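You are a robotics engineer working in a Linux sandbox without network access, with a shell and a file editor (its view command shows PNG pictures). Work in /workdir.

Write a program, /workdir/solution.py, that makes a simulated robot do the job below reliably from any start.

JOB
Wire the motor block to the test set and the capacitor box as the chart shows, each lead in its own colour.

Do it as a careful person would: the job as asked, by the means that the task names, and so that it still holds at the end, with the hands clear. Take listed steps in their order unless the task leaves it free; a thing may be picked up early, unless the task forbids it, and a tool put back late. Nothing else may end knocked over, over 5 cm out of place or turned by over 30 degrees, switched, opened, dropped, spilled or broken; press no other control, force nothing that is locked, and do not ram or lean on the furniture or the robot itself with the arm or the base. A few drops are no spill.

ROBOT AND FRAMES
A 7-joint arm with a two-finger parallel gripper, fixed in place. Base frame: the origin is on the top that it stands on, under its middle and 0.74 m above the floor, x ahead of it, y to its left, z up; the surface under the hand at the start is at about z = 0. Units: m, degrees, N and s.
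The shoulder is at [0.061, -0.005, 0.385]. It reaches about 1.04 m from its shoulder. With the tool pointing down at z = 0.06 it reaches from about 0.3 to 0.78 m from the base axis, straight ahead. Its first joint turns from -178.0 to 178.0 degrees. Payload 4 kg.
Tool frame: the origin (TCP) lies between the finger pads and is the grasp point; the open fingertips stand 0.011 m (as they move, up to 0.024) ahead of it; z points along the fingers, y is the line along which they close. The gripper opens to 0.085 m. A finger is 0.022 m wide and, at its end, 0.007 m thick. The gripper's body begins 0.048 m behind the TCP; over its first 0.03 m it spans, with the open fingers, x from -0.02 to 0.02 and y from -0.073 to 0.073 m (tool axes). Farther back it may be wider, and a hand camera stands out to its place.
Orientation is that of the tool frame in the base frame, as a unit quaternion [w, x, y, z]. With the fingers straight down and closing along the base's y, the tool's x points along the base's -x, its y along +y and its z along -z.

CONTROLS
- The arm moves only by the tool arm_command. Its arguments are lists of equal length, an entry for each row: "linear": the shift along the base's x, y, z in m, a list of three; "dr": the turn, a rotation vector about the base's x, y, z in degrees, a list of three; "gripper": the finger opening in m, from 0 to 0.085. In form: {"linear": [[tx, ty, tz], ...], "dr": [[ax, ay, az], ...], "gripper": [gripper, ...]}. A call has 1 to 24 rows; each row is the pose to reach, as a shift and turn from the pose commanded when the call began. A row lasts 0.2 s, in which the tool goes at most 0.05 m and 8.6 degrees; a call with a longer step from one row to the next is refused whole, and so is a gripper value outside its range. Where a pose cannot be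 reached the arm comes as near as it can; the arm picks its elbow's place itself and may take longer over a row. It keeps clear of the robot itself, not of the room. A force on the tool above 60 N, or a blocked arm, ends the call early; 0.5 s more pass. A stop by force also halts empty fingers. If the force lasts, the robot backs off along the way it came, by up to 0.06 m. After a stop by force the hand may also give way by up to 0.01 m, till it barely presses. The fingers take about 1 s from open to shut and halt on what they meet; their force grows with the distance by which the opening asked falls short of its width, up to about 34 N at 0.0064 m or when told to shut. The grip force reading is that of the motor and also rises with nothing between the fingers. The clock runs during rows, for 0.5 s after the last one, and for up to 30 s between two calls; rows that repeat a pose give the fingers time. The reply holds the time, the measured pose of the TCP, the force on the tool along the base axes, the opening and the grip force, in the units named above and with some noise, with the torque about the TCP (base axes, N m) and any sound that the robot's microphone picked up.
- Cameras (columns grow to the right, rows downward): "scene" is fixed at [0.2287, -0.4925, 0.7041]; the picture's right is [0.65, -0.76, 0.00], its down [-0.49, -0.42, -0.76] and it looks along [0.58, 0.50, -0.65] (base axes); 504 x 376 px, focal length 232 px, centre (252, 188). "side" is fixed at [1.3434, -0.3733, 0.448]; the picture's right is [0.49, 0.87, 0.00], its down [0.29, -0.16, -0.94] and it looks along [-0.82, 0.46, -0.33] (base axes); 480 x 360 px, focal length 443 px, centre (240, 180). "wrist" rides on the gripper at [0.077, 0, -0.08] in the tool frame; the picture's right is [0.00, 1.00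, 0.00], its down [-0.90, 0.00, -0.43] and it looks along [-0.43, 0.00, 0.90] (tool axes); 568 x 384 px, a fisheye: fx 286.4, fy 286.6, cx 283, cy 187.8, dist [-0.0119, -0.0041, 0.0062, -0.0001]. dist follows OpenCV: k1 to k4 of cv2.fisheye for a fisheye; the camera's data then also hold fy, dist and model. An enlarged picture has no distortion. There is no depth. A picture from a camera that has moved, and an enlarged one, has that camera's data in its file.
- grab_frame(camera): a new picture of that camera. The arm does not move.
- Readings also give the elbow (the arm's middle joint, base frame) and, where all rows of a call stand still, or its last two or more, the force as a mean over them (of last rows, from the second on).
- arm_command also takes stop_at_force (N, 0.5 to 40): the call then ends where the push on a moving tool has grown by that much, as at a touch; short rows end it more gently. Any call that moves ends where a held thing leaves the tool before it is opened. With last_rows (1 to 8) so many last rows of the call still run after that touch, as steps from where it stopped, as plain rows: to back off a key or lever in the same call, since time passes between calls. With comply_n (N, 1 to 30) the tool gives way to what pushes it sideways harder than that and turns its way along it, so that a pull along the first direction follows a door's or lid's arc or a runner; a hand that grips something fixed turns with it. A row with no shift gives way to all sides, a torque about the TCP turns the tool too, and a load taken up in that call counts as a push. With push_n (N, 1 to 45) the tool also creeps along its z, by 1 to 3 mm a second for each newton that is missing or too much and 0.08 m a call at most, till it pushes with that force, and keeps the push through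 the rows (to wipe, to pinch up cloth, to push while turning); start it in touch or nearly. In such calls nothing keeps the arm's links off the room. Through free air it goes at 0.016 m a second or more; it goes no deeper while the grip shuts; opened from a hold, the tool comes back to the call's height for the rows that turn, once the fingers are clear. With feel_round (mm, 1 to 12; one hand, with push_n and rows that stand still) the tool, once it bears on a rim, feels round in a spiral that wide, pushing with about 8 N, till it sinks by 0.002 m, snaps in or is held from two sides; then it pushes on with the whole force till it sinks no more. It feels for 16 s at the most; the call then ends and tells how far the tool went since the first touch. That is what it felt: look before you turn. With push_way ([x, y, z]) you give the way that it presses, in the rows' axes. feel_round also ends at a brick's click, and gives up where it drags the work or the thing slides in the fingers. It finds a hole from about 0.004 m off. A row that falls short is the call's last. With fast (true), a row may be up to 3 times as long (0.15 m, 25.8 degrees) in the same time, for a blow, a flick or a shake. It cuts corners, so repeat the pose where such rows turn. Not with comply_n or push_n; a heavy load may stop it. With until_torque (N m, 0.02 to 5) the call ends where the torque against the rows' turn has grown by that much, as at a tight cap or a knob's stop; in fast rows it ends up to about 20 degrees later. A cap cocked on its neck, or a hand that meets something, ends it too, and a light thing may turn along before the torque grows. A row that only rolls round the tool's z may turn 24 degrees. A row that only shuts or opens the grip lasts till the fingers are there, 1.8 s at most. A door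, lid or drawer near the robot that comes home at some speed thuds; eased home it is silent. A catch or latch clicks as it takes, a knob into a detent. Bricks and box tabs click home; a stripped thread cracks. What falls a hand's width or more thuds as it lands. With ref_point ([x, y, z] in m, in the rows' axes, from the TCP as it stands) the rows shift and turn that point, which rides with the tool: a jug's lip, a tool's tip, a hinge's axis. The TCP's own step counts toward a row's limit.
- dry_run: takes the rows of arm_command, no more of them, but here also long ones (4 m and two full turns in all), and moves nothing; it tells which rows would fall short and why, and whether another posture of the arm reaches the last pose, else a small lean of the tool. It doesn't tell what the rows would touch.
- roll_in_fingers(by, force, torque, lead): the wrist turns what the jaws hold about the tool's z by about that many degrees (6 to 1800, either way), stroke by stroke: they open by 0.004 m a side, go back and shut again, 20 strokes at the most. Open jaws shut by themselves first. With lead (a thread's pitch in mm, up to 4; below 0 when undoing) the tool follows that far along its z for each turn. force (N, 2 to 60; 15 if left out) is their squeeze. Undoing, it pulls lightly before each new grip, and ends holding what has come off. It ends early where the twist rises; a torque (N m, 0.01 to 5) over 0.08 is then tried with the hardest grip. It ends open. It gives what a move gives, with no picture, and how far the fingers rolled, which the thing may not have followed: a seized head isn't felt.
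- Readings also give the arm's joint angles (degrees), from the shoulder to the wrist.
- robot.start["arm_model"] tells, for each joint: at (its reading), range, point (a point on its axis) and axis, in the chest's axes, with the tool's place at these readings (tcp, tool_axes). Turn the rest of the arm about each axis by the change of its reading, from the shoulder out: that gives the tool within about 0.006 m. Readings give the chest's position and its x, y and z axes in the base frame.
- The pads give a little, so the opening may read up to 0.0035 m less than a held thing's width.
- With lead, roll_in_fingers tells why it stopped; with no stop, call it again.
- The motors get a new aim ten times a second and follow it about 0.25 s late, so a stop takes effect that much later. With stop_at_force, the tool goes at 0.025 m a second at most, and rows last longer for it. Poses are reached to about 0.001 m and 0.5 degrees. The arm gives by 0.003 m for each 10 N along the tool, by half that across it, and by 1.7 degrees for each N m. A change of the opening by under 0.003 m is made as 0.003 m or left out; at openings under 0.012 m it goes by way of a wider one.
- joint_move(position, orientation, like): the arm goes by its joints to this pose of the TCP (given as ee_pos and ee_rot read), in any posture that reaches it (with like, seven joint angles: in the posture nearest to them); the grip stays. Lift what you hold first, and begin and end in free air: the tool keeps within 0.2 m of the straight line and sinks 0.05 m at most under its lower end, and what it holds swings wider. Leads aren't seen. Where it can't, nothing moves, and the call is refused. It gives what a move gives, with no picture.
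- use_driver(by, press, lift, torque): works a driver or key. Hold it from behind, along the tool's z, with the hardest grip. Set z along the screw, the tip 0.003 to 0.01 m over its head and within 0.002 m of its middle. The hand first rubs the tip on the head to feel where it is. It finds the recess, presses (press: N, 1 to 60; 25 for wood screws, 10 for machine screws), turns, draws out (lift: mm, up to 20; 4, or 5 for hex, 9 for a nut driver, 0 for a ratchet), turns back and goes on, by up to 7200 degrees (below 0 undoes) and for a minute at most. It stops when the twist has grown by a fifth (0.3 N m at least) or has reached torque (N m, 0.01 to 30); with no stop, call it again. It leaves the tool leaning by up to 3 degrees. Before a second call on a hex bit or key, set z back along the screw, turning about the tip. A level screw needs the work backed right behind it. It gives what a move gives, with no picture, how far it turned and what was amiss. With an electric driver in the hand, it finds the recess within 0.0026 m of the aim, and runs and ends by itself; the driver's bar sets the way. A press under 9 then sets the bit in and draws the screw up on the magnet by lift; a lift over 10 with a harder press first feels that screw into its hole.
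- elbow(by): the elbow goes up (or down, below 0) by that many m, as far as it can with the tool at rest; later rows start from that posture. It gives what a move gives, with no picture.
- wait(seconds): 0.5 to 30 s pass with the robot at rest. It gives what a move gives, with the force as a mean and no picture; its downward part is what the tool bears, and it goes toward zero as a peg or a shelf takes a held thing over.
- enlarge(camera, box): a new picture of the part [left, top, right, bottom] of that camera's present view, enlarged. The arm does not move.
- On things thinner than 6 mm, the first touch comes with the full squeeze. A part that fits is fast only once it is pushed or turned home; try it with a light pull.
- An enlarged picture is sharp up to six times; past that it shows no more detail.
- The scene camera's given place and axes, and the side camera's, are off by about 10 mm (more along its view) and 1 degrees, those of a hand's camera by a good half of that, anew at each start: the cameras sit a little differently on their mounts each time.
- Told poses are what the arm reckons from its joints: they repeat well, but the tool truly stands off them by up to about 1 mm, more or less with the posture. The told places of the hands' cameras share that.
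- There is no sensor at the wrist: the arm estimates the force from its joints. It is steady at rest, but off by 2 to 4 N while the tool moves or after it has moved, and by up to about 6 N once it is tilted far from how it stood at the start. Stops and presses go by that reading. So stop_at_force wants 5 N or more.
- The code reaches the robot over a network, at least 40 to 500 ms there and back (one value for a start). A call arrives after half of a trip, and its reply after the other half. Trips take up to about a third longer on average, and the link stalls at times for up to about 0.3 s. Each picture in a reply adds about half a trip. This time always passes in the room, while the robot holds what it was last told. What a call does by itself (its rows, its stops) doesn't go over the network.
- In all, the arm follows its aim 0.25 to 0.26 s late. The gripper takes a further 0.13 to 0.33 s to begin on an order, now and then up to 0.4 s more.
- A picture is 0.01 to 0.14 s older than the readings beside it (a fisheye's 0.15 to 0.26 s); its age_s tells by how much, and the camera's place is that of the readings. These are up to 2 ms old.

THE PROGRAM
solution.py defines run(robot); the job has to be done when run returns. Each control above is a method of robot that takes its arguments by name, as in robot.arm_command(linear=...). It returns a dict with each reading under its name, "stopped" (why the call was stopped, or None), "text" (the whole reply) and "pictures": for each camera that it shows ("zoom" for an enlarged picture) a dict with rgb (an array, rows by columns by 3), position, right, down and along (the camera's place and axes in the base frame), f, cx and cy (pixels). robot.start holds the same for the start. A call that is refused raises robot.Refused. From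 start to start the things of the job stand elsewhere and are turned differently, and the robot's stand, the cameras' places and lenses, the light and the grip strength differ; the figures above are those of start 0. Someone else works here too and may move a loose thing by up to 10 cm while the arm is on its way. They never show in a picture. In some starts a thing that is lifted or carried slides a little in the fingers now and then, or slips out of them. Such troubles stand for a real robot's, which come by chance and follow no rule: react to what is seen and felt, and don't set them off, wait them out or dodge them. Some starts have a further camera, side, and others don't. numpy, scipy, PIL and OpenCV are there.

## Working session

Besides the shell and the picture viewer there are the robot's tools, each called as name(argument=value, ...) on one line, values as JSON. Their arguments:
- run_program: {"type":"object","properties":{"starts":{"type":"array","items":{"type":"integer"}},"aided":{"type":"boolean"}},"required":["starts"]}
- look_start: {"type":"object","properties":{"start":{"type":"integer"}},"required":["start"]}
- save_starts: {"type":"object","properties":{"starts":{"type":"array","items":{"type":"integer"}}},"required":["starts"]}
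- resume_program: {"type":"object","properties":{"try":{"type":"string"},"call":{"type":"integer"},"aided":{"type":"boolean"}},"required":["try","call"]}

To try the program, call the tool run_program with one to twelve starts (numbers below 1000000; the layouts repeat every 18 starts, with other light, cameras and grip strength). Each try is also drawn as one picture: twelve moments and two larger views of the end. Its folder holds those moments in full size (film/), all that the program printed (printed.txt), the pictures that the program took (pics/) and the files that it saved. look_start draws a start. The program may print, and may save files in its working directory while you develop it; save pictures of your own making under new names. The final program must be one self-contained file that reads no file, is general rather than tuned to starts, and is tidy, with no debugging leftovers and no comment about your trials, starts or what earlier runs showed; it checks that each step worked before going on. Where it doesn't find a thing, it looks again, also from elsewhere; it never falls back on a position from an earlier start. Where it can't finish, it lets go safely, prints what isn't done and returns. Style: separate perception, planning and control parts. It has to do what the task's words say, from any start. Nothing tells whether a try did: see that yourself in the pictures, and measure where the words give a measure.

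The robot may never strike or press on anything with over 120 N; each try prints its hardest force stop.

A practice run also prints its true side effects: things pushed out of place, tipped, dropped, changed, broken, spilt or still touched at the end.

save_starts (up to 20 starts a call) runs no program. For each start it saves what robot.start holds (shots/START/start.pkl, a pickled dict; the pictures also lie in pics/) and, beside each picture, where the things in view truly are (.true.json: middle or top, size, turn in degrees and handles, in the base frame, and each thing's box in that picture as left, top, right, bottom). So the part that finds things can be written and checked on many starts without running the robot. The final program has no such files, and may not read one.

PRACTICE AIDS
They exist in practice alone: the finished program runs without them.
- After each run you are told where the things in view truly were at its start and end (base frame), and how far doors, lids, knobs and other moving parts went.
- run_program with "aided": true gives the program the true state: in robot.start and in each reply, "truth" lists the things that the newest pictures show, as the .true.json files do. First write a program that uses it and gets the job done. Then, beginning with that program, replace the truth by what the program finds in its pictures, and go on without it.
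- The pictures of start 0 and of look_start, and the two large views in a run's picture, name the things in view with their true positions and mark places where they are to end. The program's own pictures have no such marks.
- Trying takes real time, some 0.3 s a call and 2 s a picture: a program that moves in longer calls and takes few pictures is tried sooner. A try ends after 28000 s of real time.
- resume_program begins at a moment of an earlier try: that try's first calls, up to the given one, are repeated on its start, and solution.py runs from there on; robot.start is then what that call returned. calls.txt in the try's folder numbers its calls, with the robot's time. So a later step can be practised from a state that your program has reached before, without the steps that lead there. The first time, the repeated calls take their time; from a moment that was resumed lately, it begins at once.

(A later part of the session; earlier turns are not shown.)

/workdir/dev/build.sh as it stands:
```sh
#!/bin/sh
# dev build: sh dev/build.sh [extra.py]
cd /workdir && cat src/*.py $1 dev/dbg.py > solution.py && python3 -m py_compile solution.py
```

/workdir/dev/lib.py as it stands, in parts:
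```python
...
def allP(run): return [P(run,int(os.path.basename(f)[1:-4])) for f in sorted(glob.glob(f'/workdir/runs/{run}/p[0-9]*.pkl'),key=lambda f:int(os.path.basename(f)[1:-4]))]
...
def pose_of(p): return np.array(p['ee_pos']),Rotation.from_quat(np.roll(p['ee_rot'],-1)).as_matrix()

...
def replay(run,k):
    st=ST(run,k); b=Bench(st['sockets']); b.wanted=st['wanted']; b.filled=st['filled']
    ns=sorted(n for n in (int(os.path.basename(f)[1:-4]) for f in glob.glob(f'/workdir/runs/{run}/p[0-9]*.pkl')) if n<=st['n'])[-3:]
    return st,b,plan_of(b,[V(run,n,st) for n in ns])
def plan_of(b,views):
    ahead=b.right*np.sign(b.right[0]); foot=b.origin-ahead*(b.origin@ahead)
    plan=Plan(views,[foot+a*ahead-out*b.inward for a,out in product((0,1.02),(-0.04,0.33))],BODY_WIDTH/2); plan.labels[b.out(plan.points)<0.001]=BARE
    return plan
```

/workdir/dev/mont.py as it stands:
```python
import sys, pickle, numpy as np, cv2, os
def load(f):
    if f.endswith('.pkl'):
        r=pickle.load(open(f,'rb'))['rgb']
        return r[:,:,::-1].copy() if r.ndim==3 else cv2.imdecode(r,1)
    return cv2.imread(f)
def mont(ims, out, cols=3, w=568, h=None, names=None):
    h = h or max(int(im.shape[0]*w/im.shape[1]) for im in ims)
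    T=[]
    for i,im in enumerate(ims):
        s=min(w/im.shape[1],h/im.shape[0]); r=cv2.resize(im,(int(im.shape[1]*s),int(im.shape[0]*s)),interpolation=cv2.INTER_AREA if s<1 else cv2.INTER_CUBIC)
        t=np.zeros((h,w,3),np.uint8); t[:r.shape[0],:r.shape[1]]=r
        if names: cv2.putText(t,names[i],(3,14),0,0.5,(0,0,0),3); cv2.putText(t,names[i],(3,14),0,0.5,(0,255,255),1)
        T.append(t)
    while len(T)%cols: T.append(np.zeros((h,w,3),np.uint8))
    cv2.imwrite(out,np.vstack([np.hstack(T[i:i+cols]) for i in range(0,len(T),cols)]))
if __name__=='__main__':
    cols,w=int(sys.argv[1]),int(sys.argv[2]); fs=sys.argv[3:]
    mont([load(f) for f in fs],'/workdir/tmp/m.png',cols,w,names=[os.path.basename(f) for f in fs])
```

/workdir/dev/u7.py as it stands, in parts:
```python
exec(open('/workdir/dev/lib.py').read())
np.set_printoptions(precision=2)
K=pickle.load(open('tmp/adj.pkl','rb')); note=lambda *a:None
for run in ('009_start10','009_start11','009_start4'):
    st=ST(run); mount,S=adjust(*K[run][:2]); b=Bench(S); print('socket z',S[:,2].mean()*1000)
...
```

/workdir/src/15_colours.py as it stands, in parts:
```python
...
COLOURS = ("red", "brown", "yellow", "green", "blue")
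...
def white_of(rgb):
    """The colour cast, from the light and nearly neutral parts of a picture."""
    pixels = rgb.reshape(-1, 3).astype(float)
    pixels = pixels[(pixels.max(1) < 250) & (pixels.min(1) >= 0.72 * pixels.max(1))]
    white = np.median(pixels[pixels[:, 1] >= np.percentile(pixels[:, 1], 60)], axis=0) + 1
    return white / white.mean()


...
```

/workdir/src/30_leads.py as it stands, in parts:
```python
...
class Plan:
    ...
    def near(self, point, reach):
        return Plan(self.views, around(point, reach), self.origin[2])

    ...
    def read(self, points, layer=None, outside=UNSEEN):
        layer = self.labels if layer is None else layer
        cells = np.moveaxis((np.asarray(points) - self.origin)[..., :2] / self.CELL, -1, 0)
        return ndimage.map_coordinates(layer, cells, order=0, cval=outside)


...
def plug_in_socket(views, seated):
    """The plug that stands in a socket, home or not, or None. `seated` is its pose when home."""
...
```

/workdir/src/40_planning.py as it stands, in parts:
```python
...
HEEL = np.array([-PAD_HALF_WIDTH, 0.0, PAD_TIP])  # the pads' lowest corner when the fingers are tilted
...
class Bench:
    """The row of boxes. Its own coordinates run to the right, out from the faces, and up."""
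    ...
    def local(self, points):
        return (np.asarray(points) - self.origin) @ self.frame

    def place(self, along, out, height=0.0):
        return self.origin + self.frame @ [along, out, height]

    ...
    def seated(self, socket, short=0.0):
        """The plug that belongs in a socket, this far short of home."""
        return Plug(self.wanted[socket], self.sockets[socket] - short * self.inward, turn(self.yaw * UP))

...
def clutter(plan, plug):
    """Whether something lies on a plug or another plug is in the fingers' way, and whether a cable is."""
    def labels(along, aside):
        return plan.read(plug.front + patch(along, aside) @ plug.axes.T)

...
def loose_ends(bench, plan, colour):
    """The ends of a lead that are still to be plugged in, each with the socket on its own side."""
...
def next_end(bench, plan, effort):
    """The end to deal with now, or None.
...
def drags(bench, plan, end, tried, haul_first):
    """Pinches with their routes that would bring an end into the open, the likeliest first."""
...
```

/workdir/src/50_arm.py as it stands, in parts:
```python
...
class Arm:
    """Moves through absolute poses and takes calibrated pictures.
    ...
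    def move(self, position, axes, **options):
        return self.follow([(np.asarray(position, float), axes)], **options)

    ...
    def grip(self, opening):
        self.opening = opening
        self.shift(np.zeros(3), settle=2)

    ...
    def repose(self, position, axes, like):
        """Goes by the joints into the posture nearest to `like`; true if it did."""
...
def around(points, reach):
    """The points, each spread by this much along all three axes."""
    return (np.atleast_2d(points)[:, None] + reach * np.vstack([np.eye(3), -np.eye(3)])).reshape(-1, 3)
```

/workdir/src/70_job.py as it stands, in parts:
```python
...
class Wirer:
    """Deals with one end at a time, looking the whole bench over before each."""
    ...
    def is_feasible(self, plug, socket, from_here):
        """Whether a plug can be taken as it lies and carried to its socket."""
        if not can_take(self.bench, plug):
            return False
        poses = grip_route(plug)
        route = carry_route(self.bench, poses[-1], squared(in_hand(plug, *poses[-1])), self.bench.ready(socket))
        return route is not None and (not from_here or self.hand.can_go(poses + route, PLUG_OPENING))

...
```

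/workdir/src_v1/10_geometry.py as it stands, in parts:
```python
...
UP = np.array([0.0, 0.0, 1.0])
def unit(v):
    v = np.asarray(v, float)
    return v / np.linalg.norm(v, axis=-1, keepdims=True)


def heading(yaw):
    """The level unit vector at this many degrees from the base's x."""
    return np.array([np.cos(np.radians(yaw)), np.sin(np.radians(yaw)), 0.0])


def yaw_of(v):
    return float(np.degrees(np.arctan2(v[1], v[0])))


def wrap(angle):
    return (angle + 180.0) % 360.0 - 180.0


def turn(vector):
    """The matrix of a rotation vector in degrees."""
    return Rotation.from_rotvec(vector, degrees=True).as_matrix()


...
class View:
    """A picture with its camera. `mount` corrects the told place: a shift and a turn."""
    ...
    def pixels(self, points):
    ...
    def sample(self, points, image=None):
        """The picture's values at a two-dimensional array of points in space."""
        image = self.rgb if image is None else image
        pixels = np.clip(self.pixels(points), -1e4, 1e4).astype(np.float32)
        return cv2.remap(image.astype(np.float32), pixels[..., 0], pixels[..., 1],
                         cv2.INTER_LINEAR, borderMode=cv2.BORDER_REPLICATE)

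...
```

```bash
cd /workdir && cat > dev/u8.py <<'E'
exec(open('/workdir/dev/lib.py').read())
cal=pickle.load(open('/workdir/tmp/cal8.pkl','rb'))
pal = np.array([[40,40,230],[40,80,140],[40,220,240],[60,180,60],[230,100,40],[60,60,60],[150,150,150]], np.uint8)
exp=[]
def note(*a): exp.append(a)
fs=[]
for s in ([int(a) for a in sys.argv[1:]] or cal):
    run=f'008_start{s}'
    _,_,n=pickle.load(open(f'/workdir/runs/{run}/cal.pkl','rb')); m,S=cal[s]
    ps=[p for p in allP(run) if p['n']>n and p['rgb'].shape[0]==568]
    w=white_of(ps[0]['rgb']); b=Bench(S); b.wanted=[1,4,3,0,2,3,1,4,0,2]
    plan=plan_of(b,[View(p,m,w) for p in ps[1:4]])
    im = np.ascontiguousarray(pal[plan.labels.T[::-1]]); px = lambda x: (int((x[0] - plan.origin[0]) * 1000), im.shape[0] - int((x[1] - plan.origin[1]) * 1000))
    for i, X in enumerate(S): cv2.circle(im, px(X + 0.008 * b.inward), 6, pal[b.wanted[i]].tolist(), 1)
    W=Wirer(None,b); t=time.time(); e0=next_end(b,plan,Counter()); print(s,'first',e0.socket,'%.1fs'%(time.time()-t))
    for c in range(5):
        for e in loose_ends(b,plan,c):
            if e.seen and W.is_feasible(e.plug,e.socket,False) and not clutter(plan.near(e.plug.middle,0.05),e.plug)[0]: continue
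            t=time.time(); exp.clear(); d=next(drags(b,plan,e,[],not e.seen),None)
            print('  ',COLOURS[c],e.socket,e.seen,b.local(e.plug.front)[:2],round(wrap(yaw_of(e.plug.way)-b.yaw)),'->',d and (round(float(d[0].run),3),round(wrap(d[0].yaw-b.yaw)),d[0].tilt),exp and (exp[0][1][:2],round(exp[0][2])),'%.1fs'%(time.time()-t))
            cv2.circle(im,px(e.plug.middle),22,(255,255,255) if d else (255,0,255),1)
            if d:
                cv2.arrowedLine(im,px(d[0].point),px(d[1][-1][0]+d[1][-1][1]@HEEL),(255,255,255),1)
                if exp: f=b.place(*exp[0][1]); cv2.line(im,px(f),px(f-0.04*heading(exp[0][2]+b.yaw)),(255,255,0),3)
    cv2.imwrite(f'tmp/L{s}.png',im); fs.append(f'tmp/L{s}.png')
os.system('python3 dev/mont.py 2 900 '+' '.join(fs))
E
python3 dev/u8.py; cat > dev/u9.py <<'E'
exec(open('/workdir/dev/lib.py').read())
for run in ('009_start10','009_start11','009_start4'):
    for k in (1,5,6,8,11,13):
        st,b,plan=replay(run,k); t=time.time()
        q={s:plug_in_socket(plan.views,b.seated(s)) for s in range(10)}
        print(run,k,sorted(b.filled),{s:(round(float((b.sockets[s]-p.front)@b.inward*1000),1),round(float(p.score),2)) for s,p in q.items() if p},'%.1f'%(time.time()-t))
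E
python3 dev/u9.py
```

```text
1 first 2 0.9s
   yellow 4 True [-0.1664  0.017 ] 76 -> (0.061, 34, 42) (array([-0.1875,  0.1698]), 82) 0.1s
   green 2 True [-0.1996  0.0554] 85 -> (0.061, 64, 30) (array([-0.2135,  0.0564]), 64) 0.1s
   green 5 True [0.3369 0.0607] -91 -> (0.06, -70, 42) (array([0.3556, 0.0818]), -77) 0.1s
2 first 2 0.9s
   brown 0 True [-0.2994  0.1024] 115 -> (0.373, -48, 42) [] 0.3s
   brown 6 True [0.2281 0.0224] -90 -> (0.102, -34, 42) (array([0.2463, 0.0739]), -78) 0.2s
   green 2 True [-0.1756  0.0248] 92 -> None [] 0.6s
   green 5 True [0.3554 0.0518] -112 -> None [] 0.5s
   blue 1 True [-0.3981  0.0404] 87 -> (0.059, 43, 30) (array([-0.3982,  0.0797]), 86) 0.1s
4 first 2 0.9s
   brown 0 True [-0.2971  0.0712] 93 -> (0.06, 74, 30) (array([-0.2958,  0.0822]), 77) 0.1s
   brown 6 True [0.241  0.0398] -86 -> (0.169, 67, 52) [] 0.1s
   green 2 True [-0.2183  0.0366] 91 -> (0.061, 48, 42) (array([-0.1982,  0.0986]), 82) 0.1s
   green 5 True [0.319  0.0317] -92 -> (0.061, -48, 52) (array([0.3143, 0.0595]), -67) 0.1s
5 first 4 0.8s
   brown 0 True [-0.2061  0.1041] 98 -> (0.062, 102, 30) (array([-0.2059,  0.1075]), 79) 0.1s
   brown 6 True [0.3188 0.0201] -71 -> (0.061, -50, 42) (array([0.3822, 0.119 ]), -90) 0.1s
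   yellow 4 True [-0.0972  0.0281] 86 -> (0.36, -73, 42) [] 0.3s
   yellow 9 True [0.4353 0.0717] -95 -> (0.06, -72, 30) (array([0.4556, 0.0814]), -88) 0.1s
   green 2 True [-0.1744  0.0644] 106 -> (0.058, 61, 42) (array([-0.1573,  0.1329]), 92) 0.1s
6 first 4 0.8s
   brown 0 True [-0.1917  0.0115] 66 -> (0.06, 45, 42) (array([-0.2365,  0.1016]), 85) 0.1s
   yellow 4 True [-0.0729  0.0056] 89 -> (0.25, -38, 52) [] 0.3s
   yellow 9 True [0.4643 0.0371] -92 -> (0.06, -47, 52) (array([0.4637, 0.073 ]), -80) 0.1s
   green 2 True [-0.2819  0.0546] 79 -> (0.061, 82, 42) (array([-0.2821,  0.0847]), 80) 0.1s
   green 5 True [0.2442 0.0348] -89 -> (0.292, -19, 30) [] 0.3s
9 first 2 0.8s
   red 8 False [0.3786 0.2124] -72 -> (0.171, -87, 30) [] 0.0s
   green 2 True [-0.1364  0.039 ] 88 -> (0.063, 44, 42) (array([-0.2365,  0.1333]), 81) 0.1s
   green 5 True [0.3966 0.0091] -87 -> (0.309, -48, 52) [] 0.4s
   blue 1 True [-0.2837  0.0639] 92 -> (0.061, 75, 52) (array([-0.264 ,  0.1348]), 94) 0.1s
   blue 7 True [0.2504 0.0329] -86 -> (0.089, -57, 52) (array([0.3309, 0.0915]), -87) 0.1s
10 first 2 0.9s
   brown 0 True [-0.2991  0.1155] 91 -> (0.061, 94, 30) (array([-0.2783,  0.1315]), 79) 0.1s
11 first 0 0.9s
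   brown 0 True [-0.3191  0.0355] 90 -> (0.061, 48, 42) (array([-0.3141,  0.059 ]), 66) 0.1s
   brown 6 True [0.2178 0.0376] -90 -> (0.06, -46, 42) (array([0.2921, 0.0579]), -65) 0.1s
   green 2 True [-0.1503  0.0203] 74 -> (0.115, 52, 30) (array([-0.1548,  0.0848]), 85) 0.1s
12 first 0 0.8s
   red 8 False [0.3819 0.1743] -72 -> (0.168, -87, 30) [] 0.0s
   brown 0 True [-0.1851  0.0117] 88 -> (0.108, 37, 52) (array([-0.1651,  0.1211]), 85) 0.2s
   brown 6 True [0.3511 0.0362] -92 -> (0.06, -46, 42) (array([0.3515, 0.1251]), -84) 0.1s
   yellow 4 True [-0.1025  0.0426] 84 -> (0.204, -66, 30) [] 0.1s
   green 5 True [0.2417 0.0135] -78 -> (0.164, -61, 42) [] 0.1s
14 first 9 0.7s
   red 8 False [0.3886 0.2077] -92 -> (0.172, 88, 15) [] 0.0s
   brown 0 True [-0.1559  0.0959] 82 -> (0.062, 85, 30) (array([-0.1766,  0.1649]), 89) 0.1s
   yellow 4 True [-0.1328  0.0278] 91 -> (0.108, 42, 52) (array([-0.1729,  0.1662]), 96) 0.2s
   yellow 9 True [0.404  0.0162] -89 -> (0.065, -41, 52) (array([0.403, 0.072]), -80) 0.1s
   green 2 True [-0.2407  0.0819] 99 -> (0.06, 79, 30) (array([-0.2615,  0.0925]), 87) 0.1s
   blue 7 True [0.259  0.0462] -79 -> (0.066, -74, 52) (array([0.237 , 0.0608]), -70) 0.1s
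15 first 5 0.8s
   brown 0 True [-0.2441  0.1205] 94 -> (0.062, 98, 30) (array([-0.2645,  0.1275]), 87) 0.1s
   green 5 True [0.266  0.0511] -96 -> (0.059, 38, 30) (array([0.2463, 0.1493]), -85) 0.1s
   blue 1 True [-0.1659  0.0265] 82 -> (0.059, 39, 42) (array([-0.146 ,  0.1459]), 82) 0.1s
16 first 0 0.7s
   brown 0 True [-0.3332  0.0488] 83 -> (0.06, 63, 42) (array([-0.3339,  0.0925]), 87) 0.1s
   yellow 4 False [-0.141   0.1408] 75 -> (0.168, 90, 15) [] 0.0s
   green 5 True [0.2589 0.0445] -81 -> (0.059, -60, 15) (array([0.2569, 0.0652]), -72) 0.1s
   blue 1 False [-0.2876  0.2134] 103 -> (0.17, -77, 15) [] 0.0s
009_start10 1 [2] {2: (-6.6, 0.58)} 0.1
009_start10 5 [2, 4, 9] {9: (-0.2, 0.95)} 0.2
009_start10 6 [2, 4, 9] {9: (-0.2, 0.95)} 0.2
009_start10 8 [2, 4, 9] {9: (-0.3, 0.95)} 0.2
009_start10 11 [2, 4, 9] {9: (0.1, 0.97)} 0.2
009_start10 13 [2, 4, 9] {9: (-0.4, 0.97)} 0.2
009_start11 1 [] {} 0.1
009_start11 5 [] {} 0.0
009_start11 6 [] {} 0.0
009_start11 8 [2] {2: (1.1, 0.95)} 0.1
009_start11 11 [2] {2: (1.2, 0.95)} 0.1
009_start11 13 [2] {2: (1.0, 0.96)} 0.1
009_start4 1 [] {} 0.1
009_start4 5 [] {9: (11.6, 0.88)} 0.1
009_start4 6 [] {5: (12.6, 0.92), 9: (12.0, 0.9)} 0.2
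009_start4 8 [4] {4: (1.1, 0.93), 9: (12.1, 0.92)} 0.3
009_start4 11 [2, 4] {2: (0.5, 0.92), 4: (1.1, 0.93)} 0.3
009_start4 13 [2, 4] {2: (0.8, 0.89), 4: (0.9, 0.96)} 0.2
```

View /workdir/tmp/m.png

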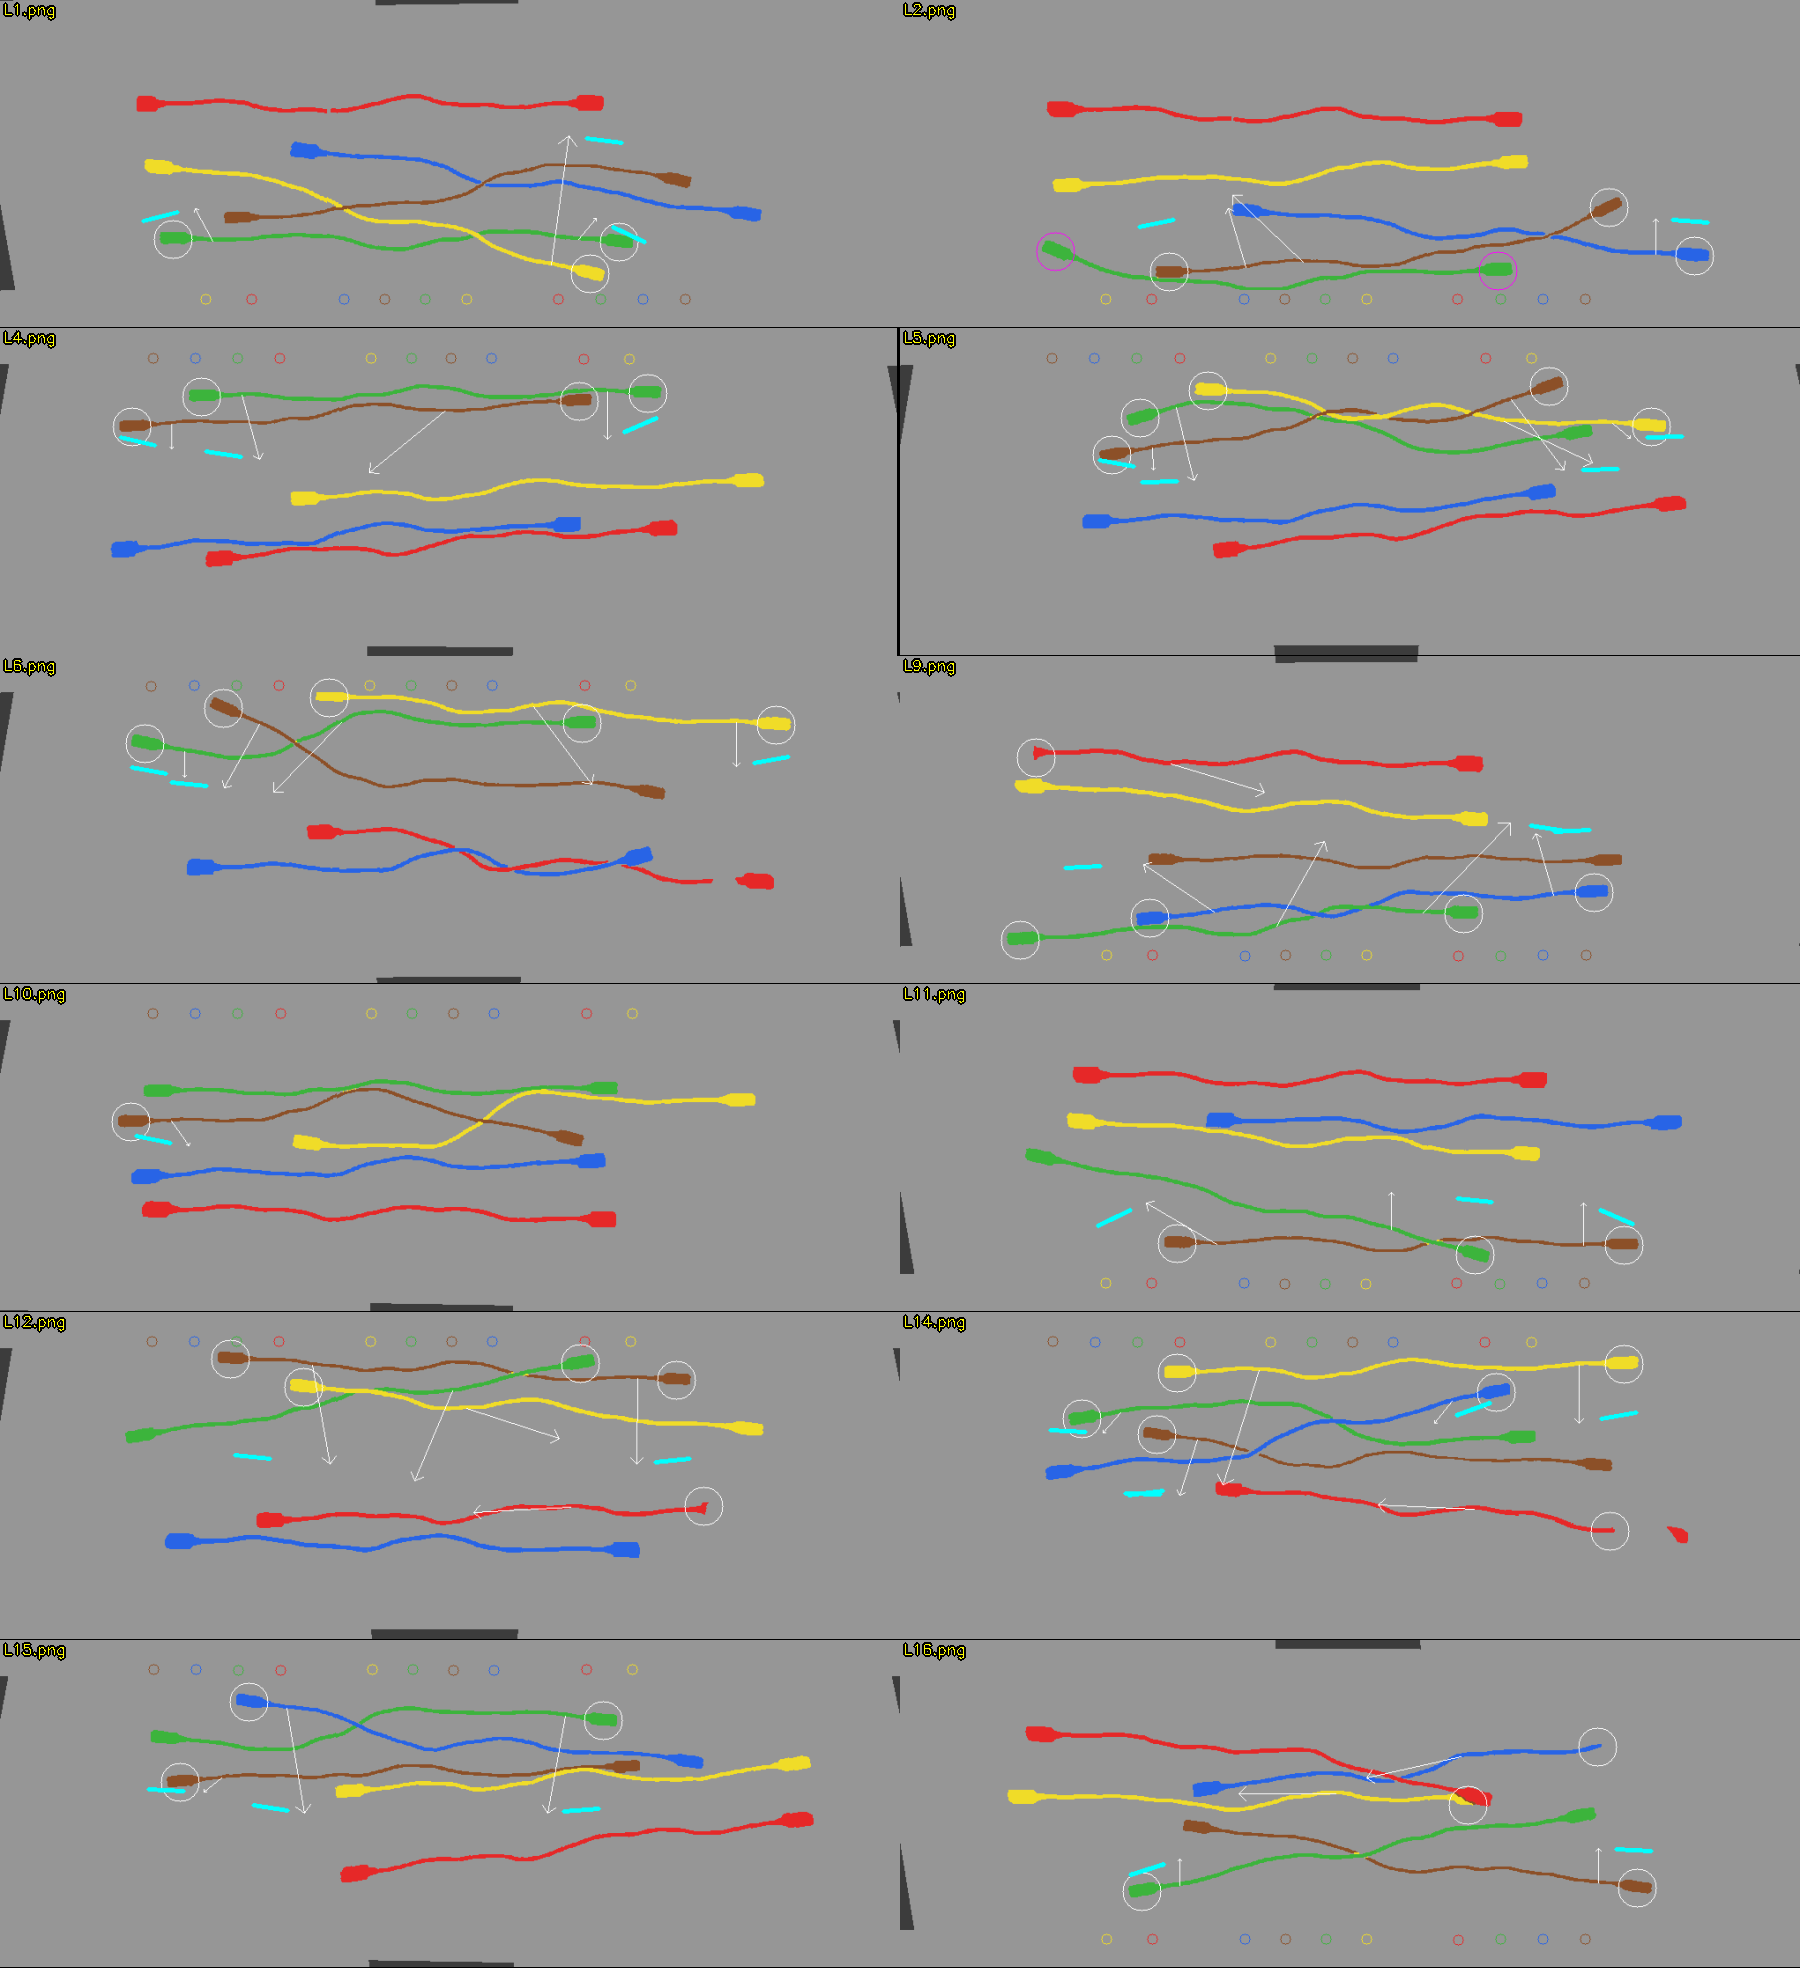

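```bash
cd /workdir && cat > dev/e7.py <<'E'
def run(robot):
    arm = Arm(robot)
    eye = np.array(robot.start['pictures']['scene']['position']); p = np.array([0.50, -0.22, 0.36])
    x = unit(eye - p); z = unit(-UP + x * x[2]); axes = np.column_stack([x, np.cross(z, x), z])
    for spin, openings in ((0, (0.013, 0.026)), (90, (0.016,))):
        a = axes @ turn(spin * UP)
        arm.repose(p, a, arm.joints) or arm.move(p, a)
        for o in openings:
            arm.grip(o)
            px = View(robot.start['pictures']['scene']).pixels(around(p - 0.06 * z, 0.13))
            robot.enlarge(camera='scene', box=[int(v) for v in np.r_[px.min(0), px.max(0)]])
E
sh dev/build.sh dev/e7.py
```

```text
(no output)
```

run_program(starts=[0], aided=true)

```text
start 0: the program ran to its end; ended at 25 s after 8 calls; force stops 0; side effects: none; picture: runs/010_start0/film.png
truly, at the start (base frame, m): red test lead middle [0.538, -0.076, 0.003]; red test plug middle [0.282, -0.081, 0.007], turned -173.0 degrees; red test plug middle [0.794, -0.07, 0.007], turned 167.0 degrees; blue test lead middle [0.395, 0.1, 0.005]; blue test plug middle [0.147, 0.083, 0.007], turned -71.0 degrees; blue test plug middle [0.632, 0.121, 0.008], turned 96.0 degrees; yellow test lead middle [0.458, -0.029, 0.003]; yellow test plug middle [0.205, -0.071, 0.007], turned -113.0 degrees; yellow test plug middle [0.71, 0.013, 0.007], turned 9.0 degrees; brown test lead middle [0.556, 0.013, 0.003]; brown test plug middle [0.301, 0.028, 0.007], turned -164.0 degrees; brown test plug middle [0.812, -0.002, 0.007], turned 126.0 degrees; green test lead middle [0.546, 0.092, 0.003]; green test plug middle [0.302, 0.087, 0.007], turned 96.0 degrees; green test plug middle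 [0.796, 0.133, 0.007], turned 166.0 degrees
truly, at the end (base frame, m): red test lead middle [0.538, -0.076, 0.003]; red test plug middle [0.282, -0.081, 0.007], turned -173.0 degrees; red test plug middle [0.794, -0.07, 0.007], turned 167.0 degrees; blue test lead middle [0.395, 0.1, 0.005]; blue test plug middle [0.147, 0.083, 0.007], turned -71.0 degrees; blue test plug middle [0.632, 0.121, 0.008], turned 96.0 degrees; yellow test lead middle [0.458, -0.029, 0.003]; yellow test plug middle [0.205, -0.071, 0.007], turned -113.0 degrees; yellow test plug middle [0.71, 0.013, 0.007], turned 9.0 degrees; brown test lead middle [0.556, 0.013, 0.003]; brown test plug middle [0.301, 0.028, 0.007], turned -164.0 degrees; brown test plug middle [0.812, -0.002, 0.007], turned 126.0 degrees; green test lead middle [0.546, 0.092, 0.003]; green test plug middle [0.302, 0.087, 0.007], turned 96.0 degrees; green test plug middle [0.796, 0.133, 0.007], turned 166.0 degrees
t 25.0 calls 8 {}
```

```bash
cd /workdir && cat > dev/v1.py <<'E'
exec(open('/workdir/dev/lib.py').read())
fs=[]
for k,p in enumerate(allP('010_start0')):
    v=View(p); pos,ax=pose_of(p); side=ax[:,1] if k<2 else ax[:,0]
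    u=np.arange(-0.125,0.125,0.0004); w=np.arange(-0.21,0.05,0.0004)
    im=v.sample(pos+u[:,None]*side+w[:,None,None]*ax[:,2]); im=np.ascontiguousarray((255*(im/255)**0.55).astype(np.uint8)[:,:,::-1])
    for a in range(-120,121,20): cv2.line(im,(int((a+125)*2.5),0),(int((a+125)*2.5),650),(0,255,255),1) if a%40==0 else None; cv2.putText(im,str(a),(int((a+125)*2.5),645),0,0.35,(255,255,255))
    for a in range(-200,50,20): cv2.line(im,(0,int((a+210)*2.5)),(625,int((a+210)*2.5)),(0,255,255),1) if a%40==0 else None; cv2.putText(im,str(a),(0,int((a+210)*2.5)),0,0.35,(255,255,255))
    cv2.imwrite(f'tmp/g{k}.png',im); fs.append(f'tmp/g{k}.png')
os.system('python3 dev/mont.py 3 625 '+' '.join(fs))
E
python3 dev/v1.py
```

```text
(no output)
```

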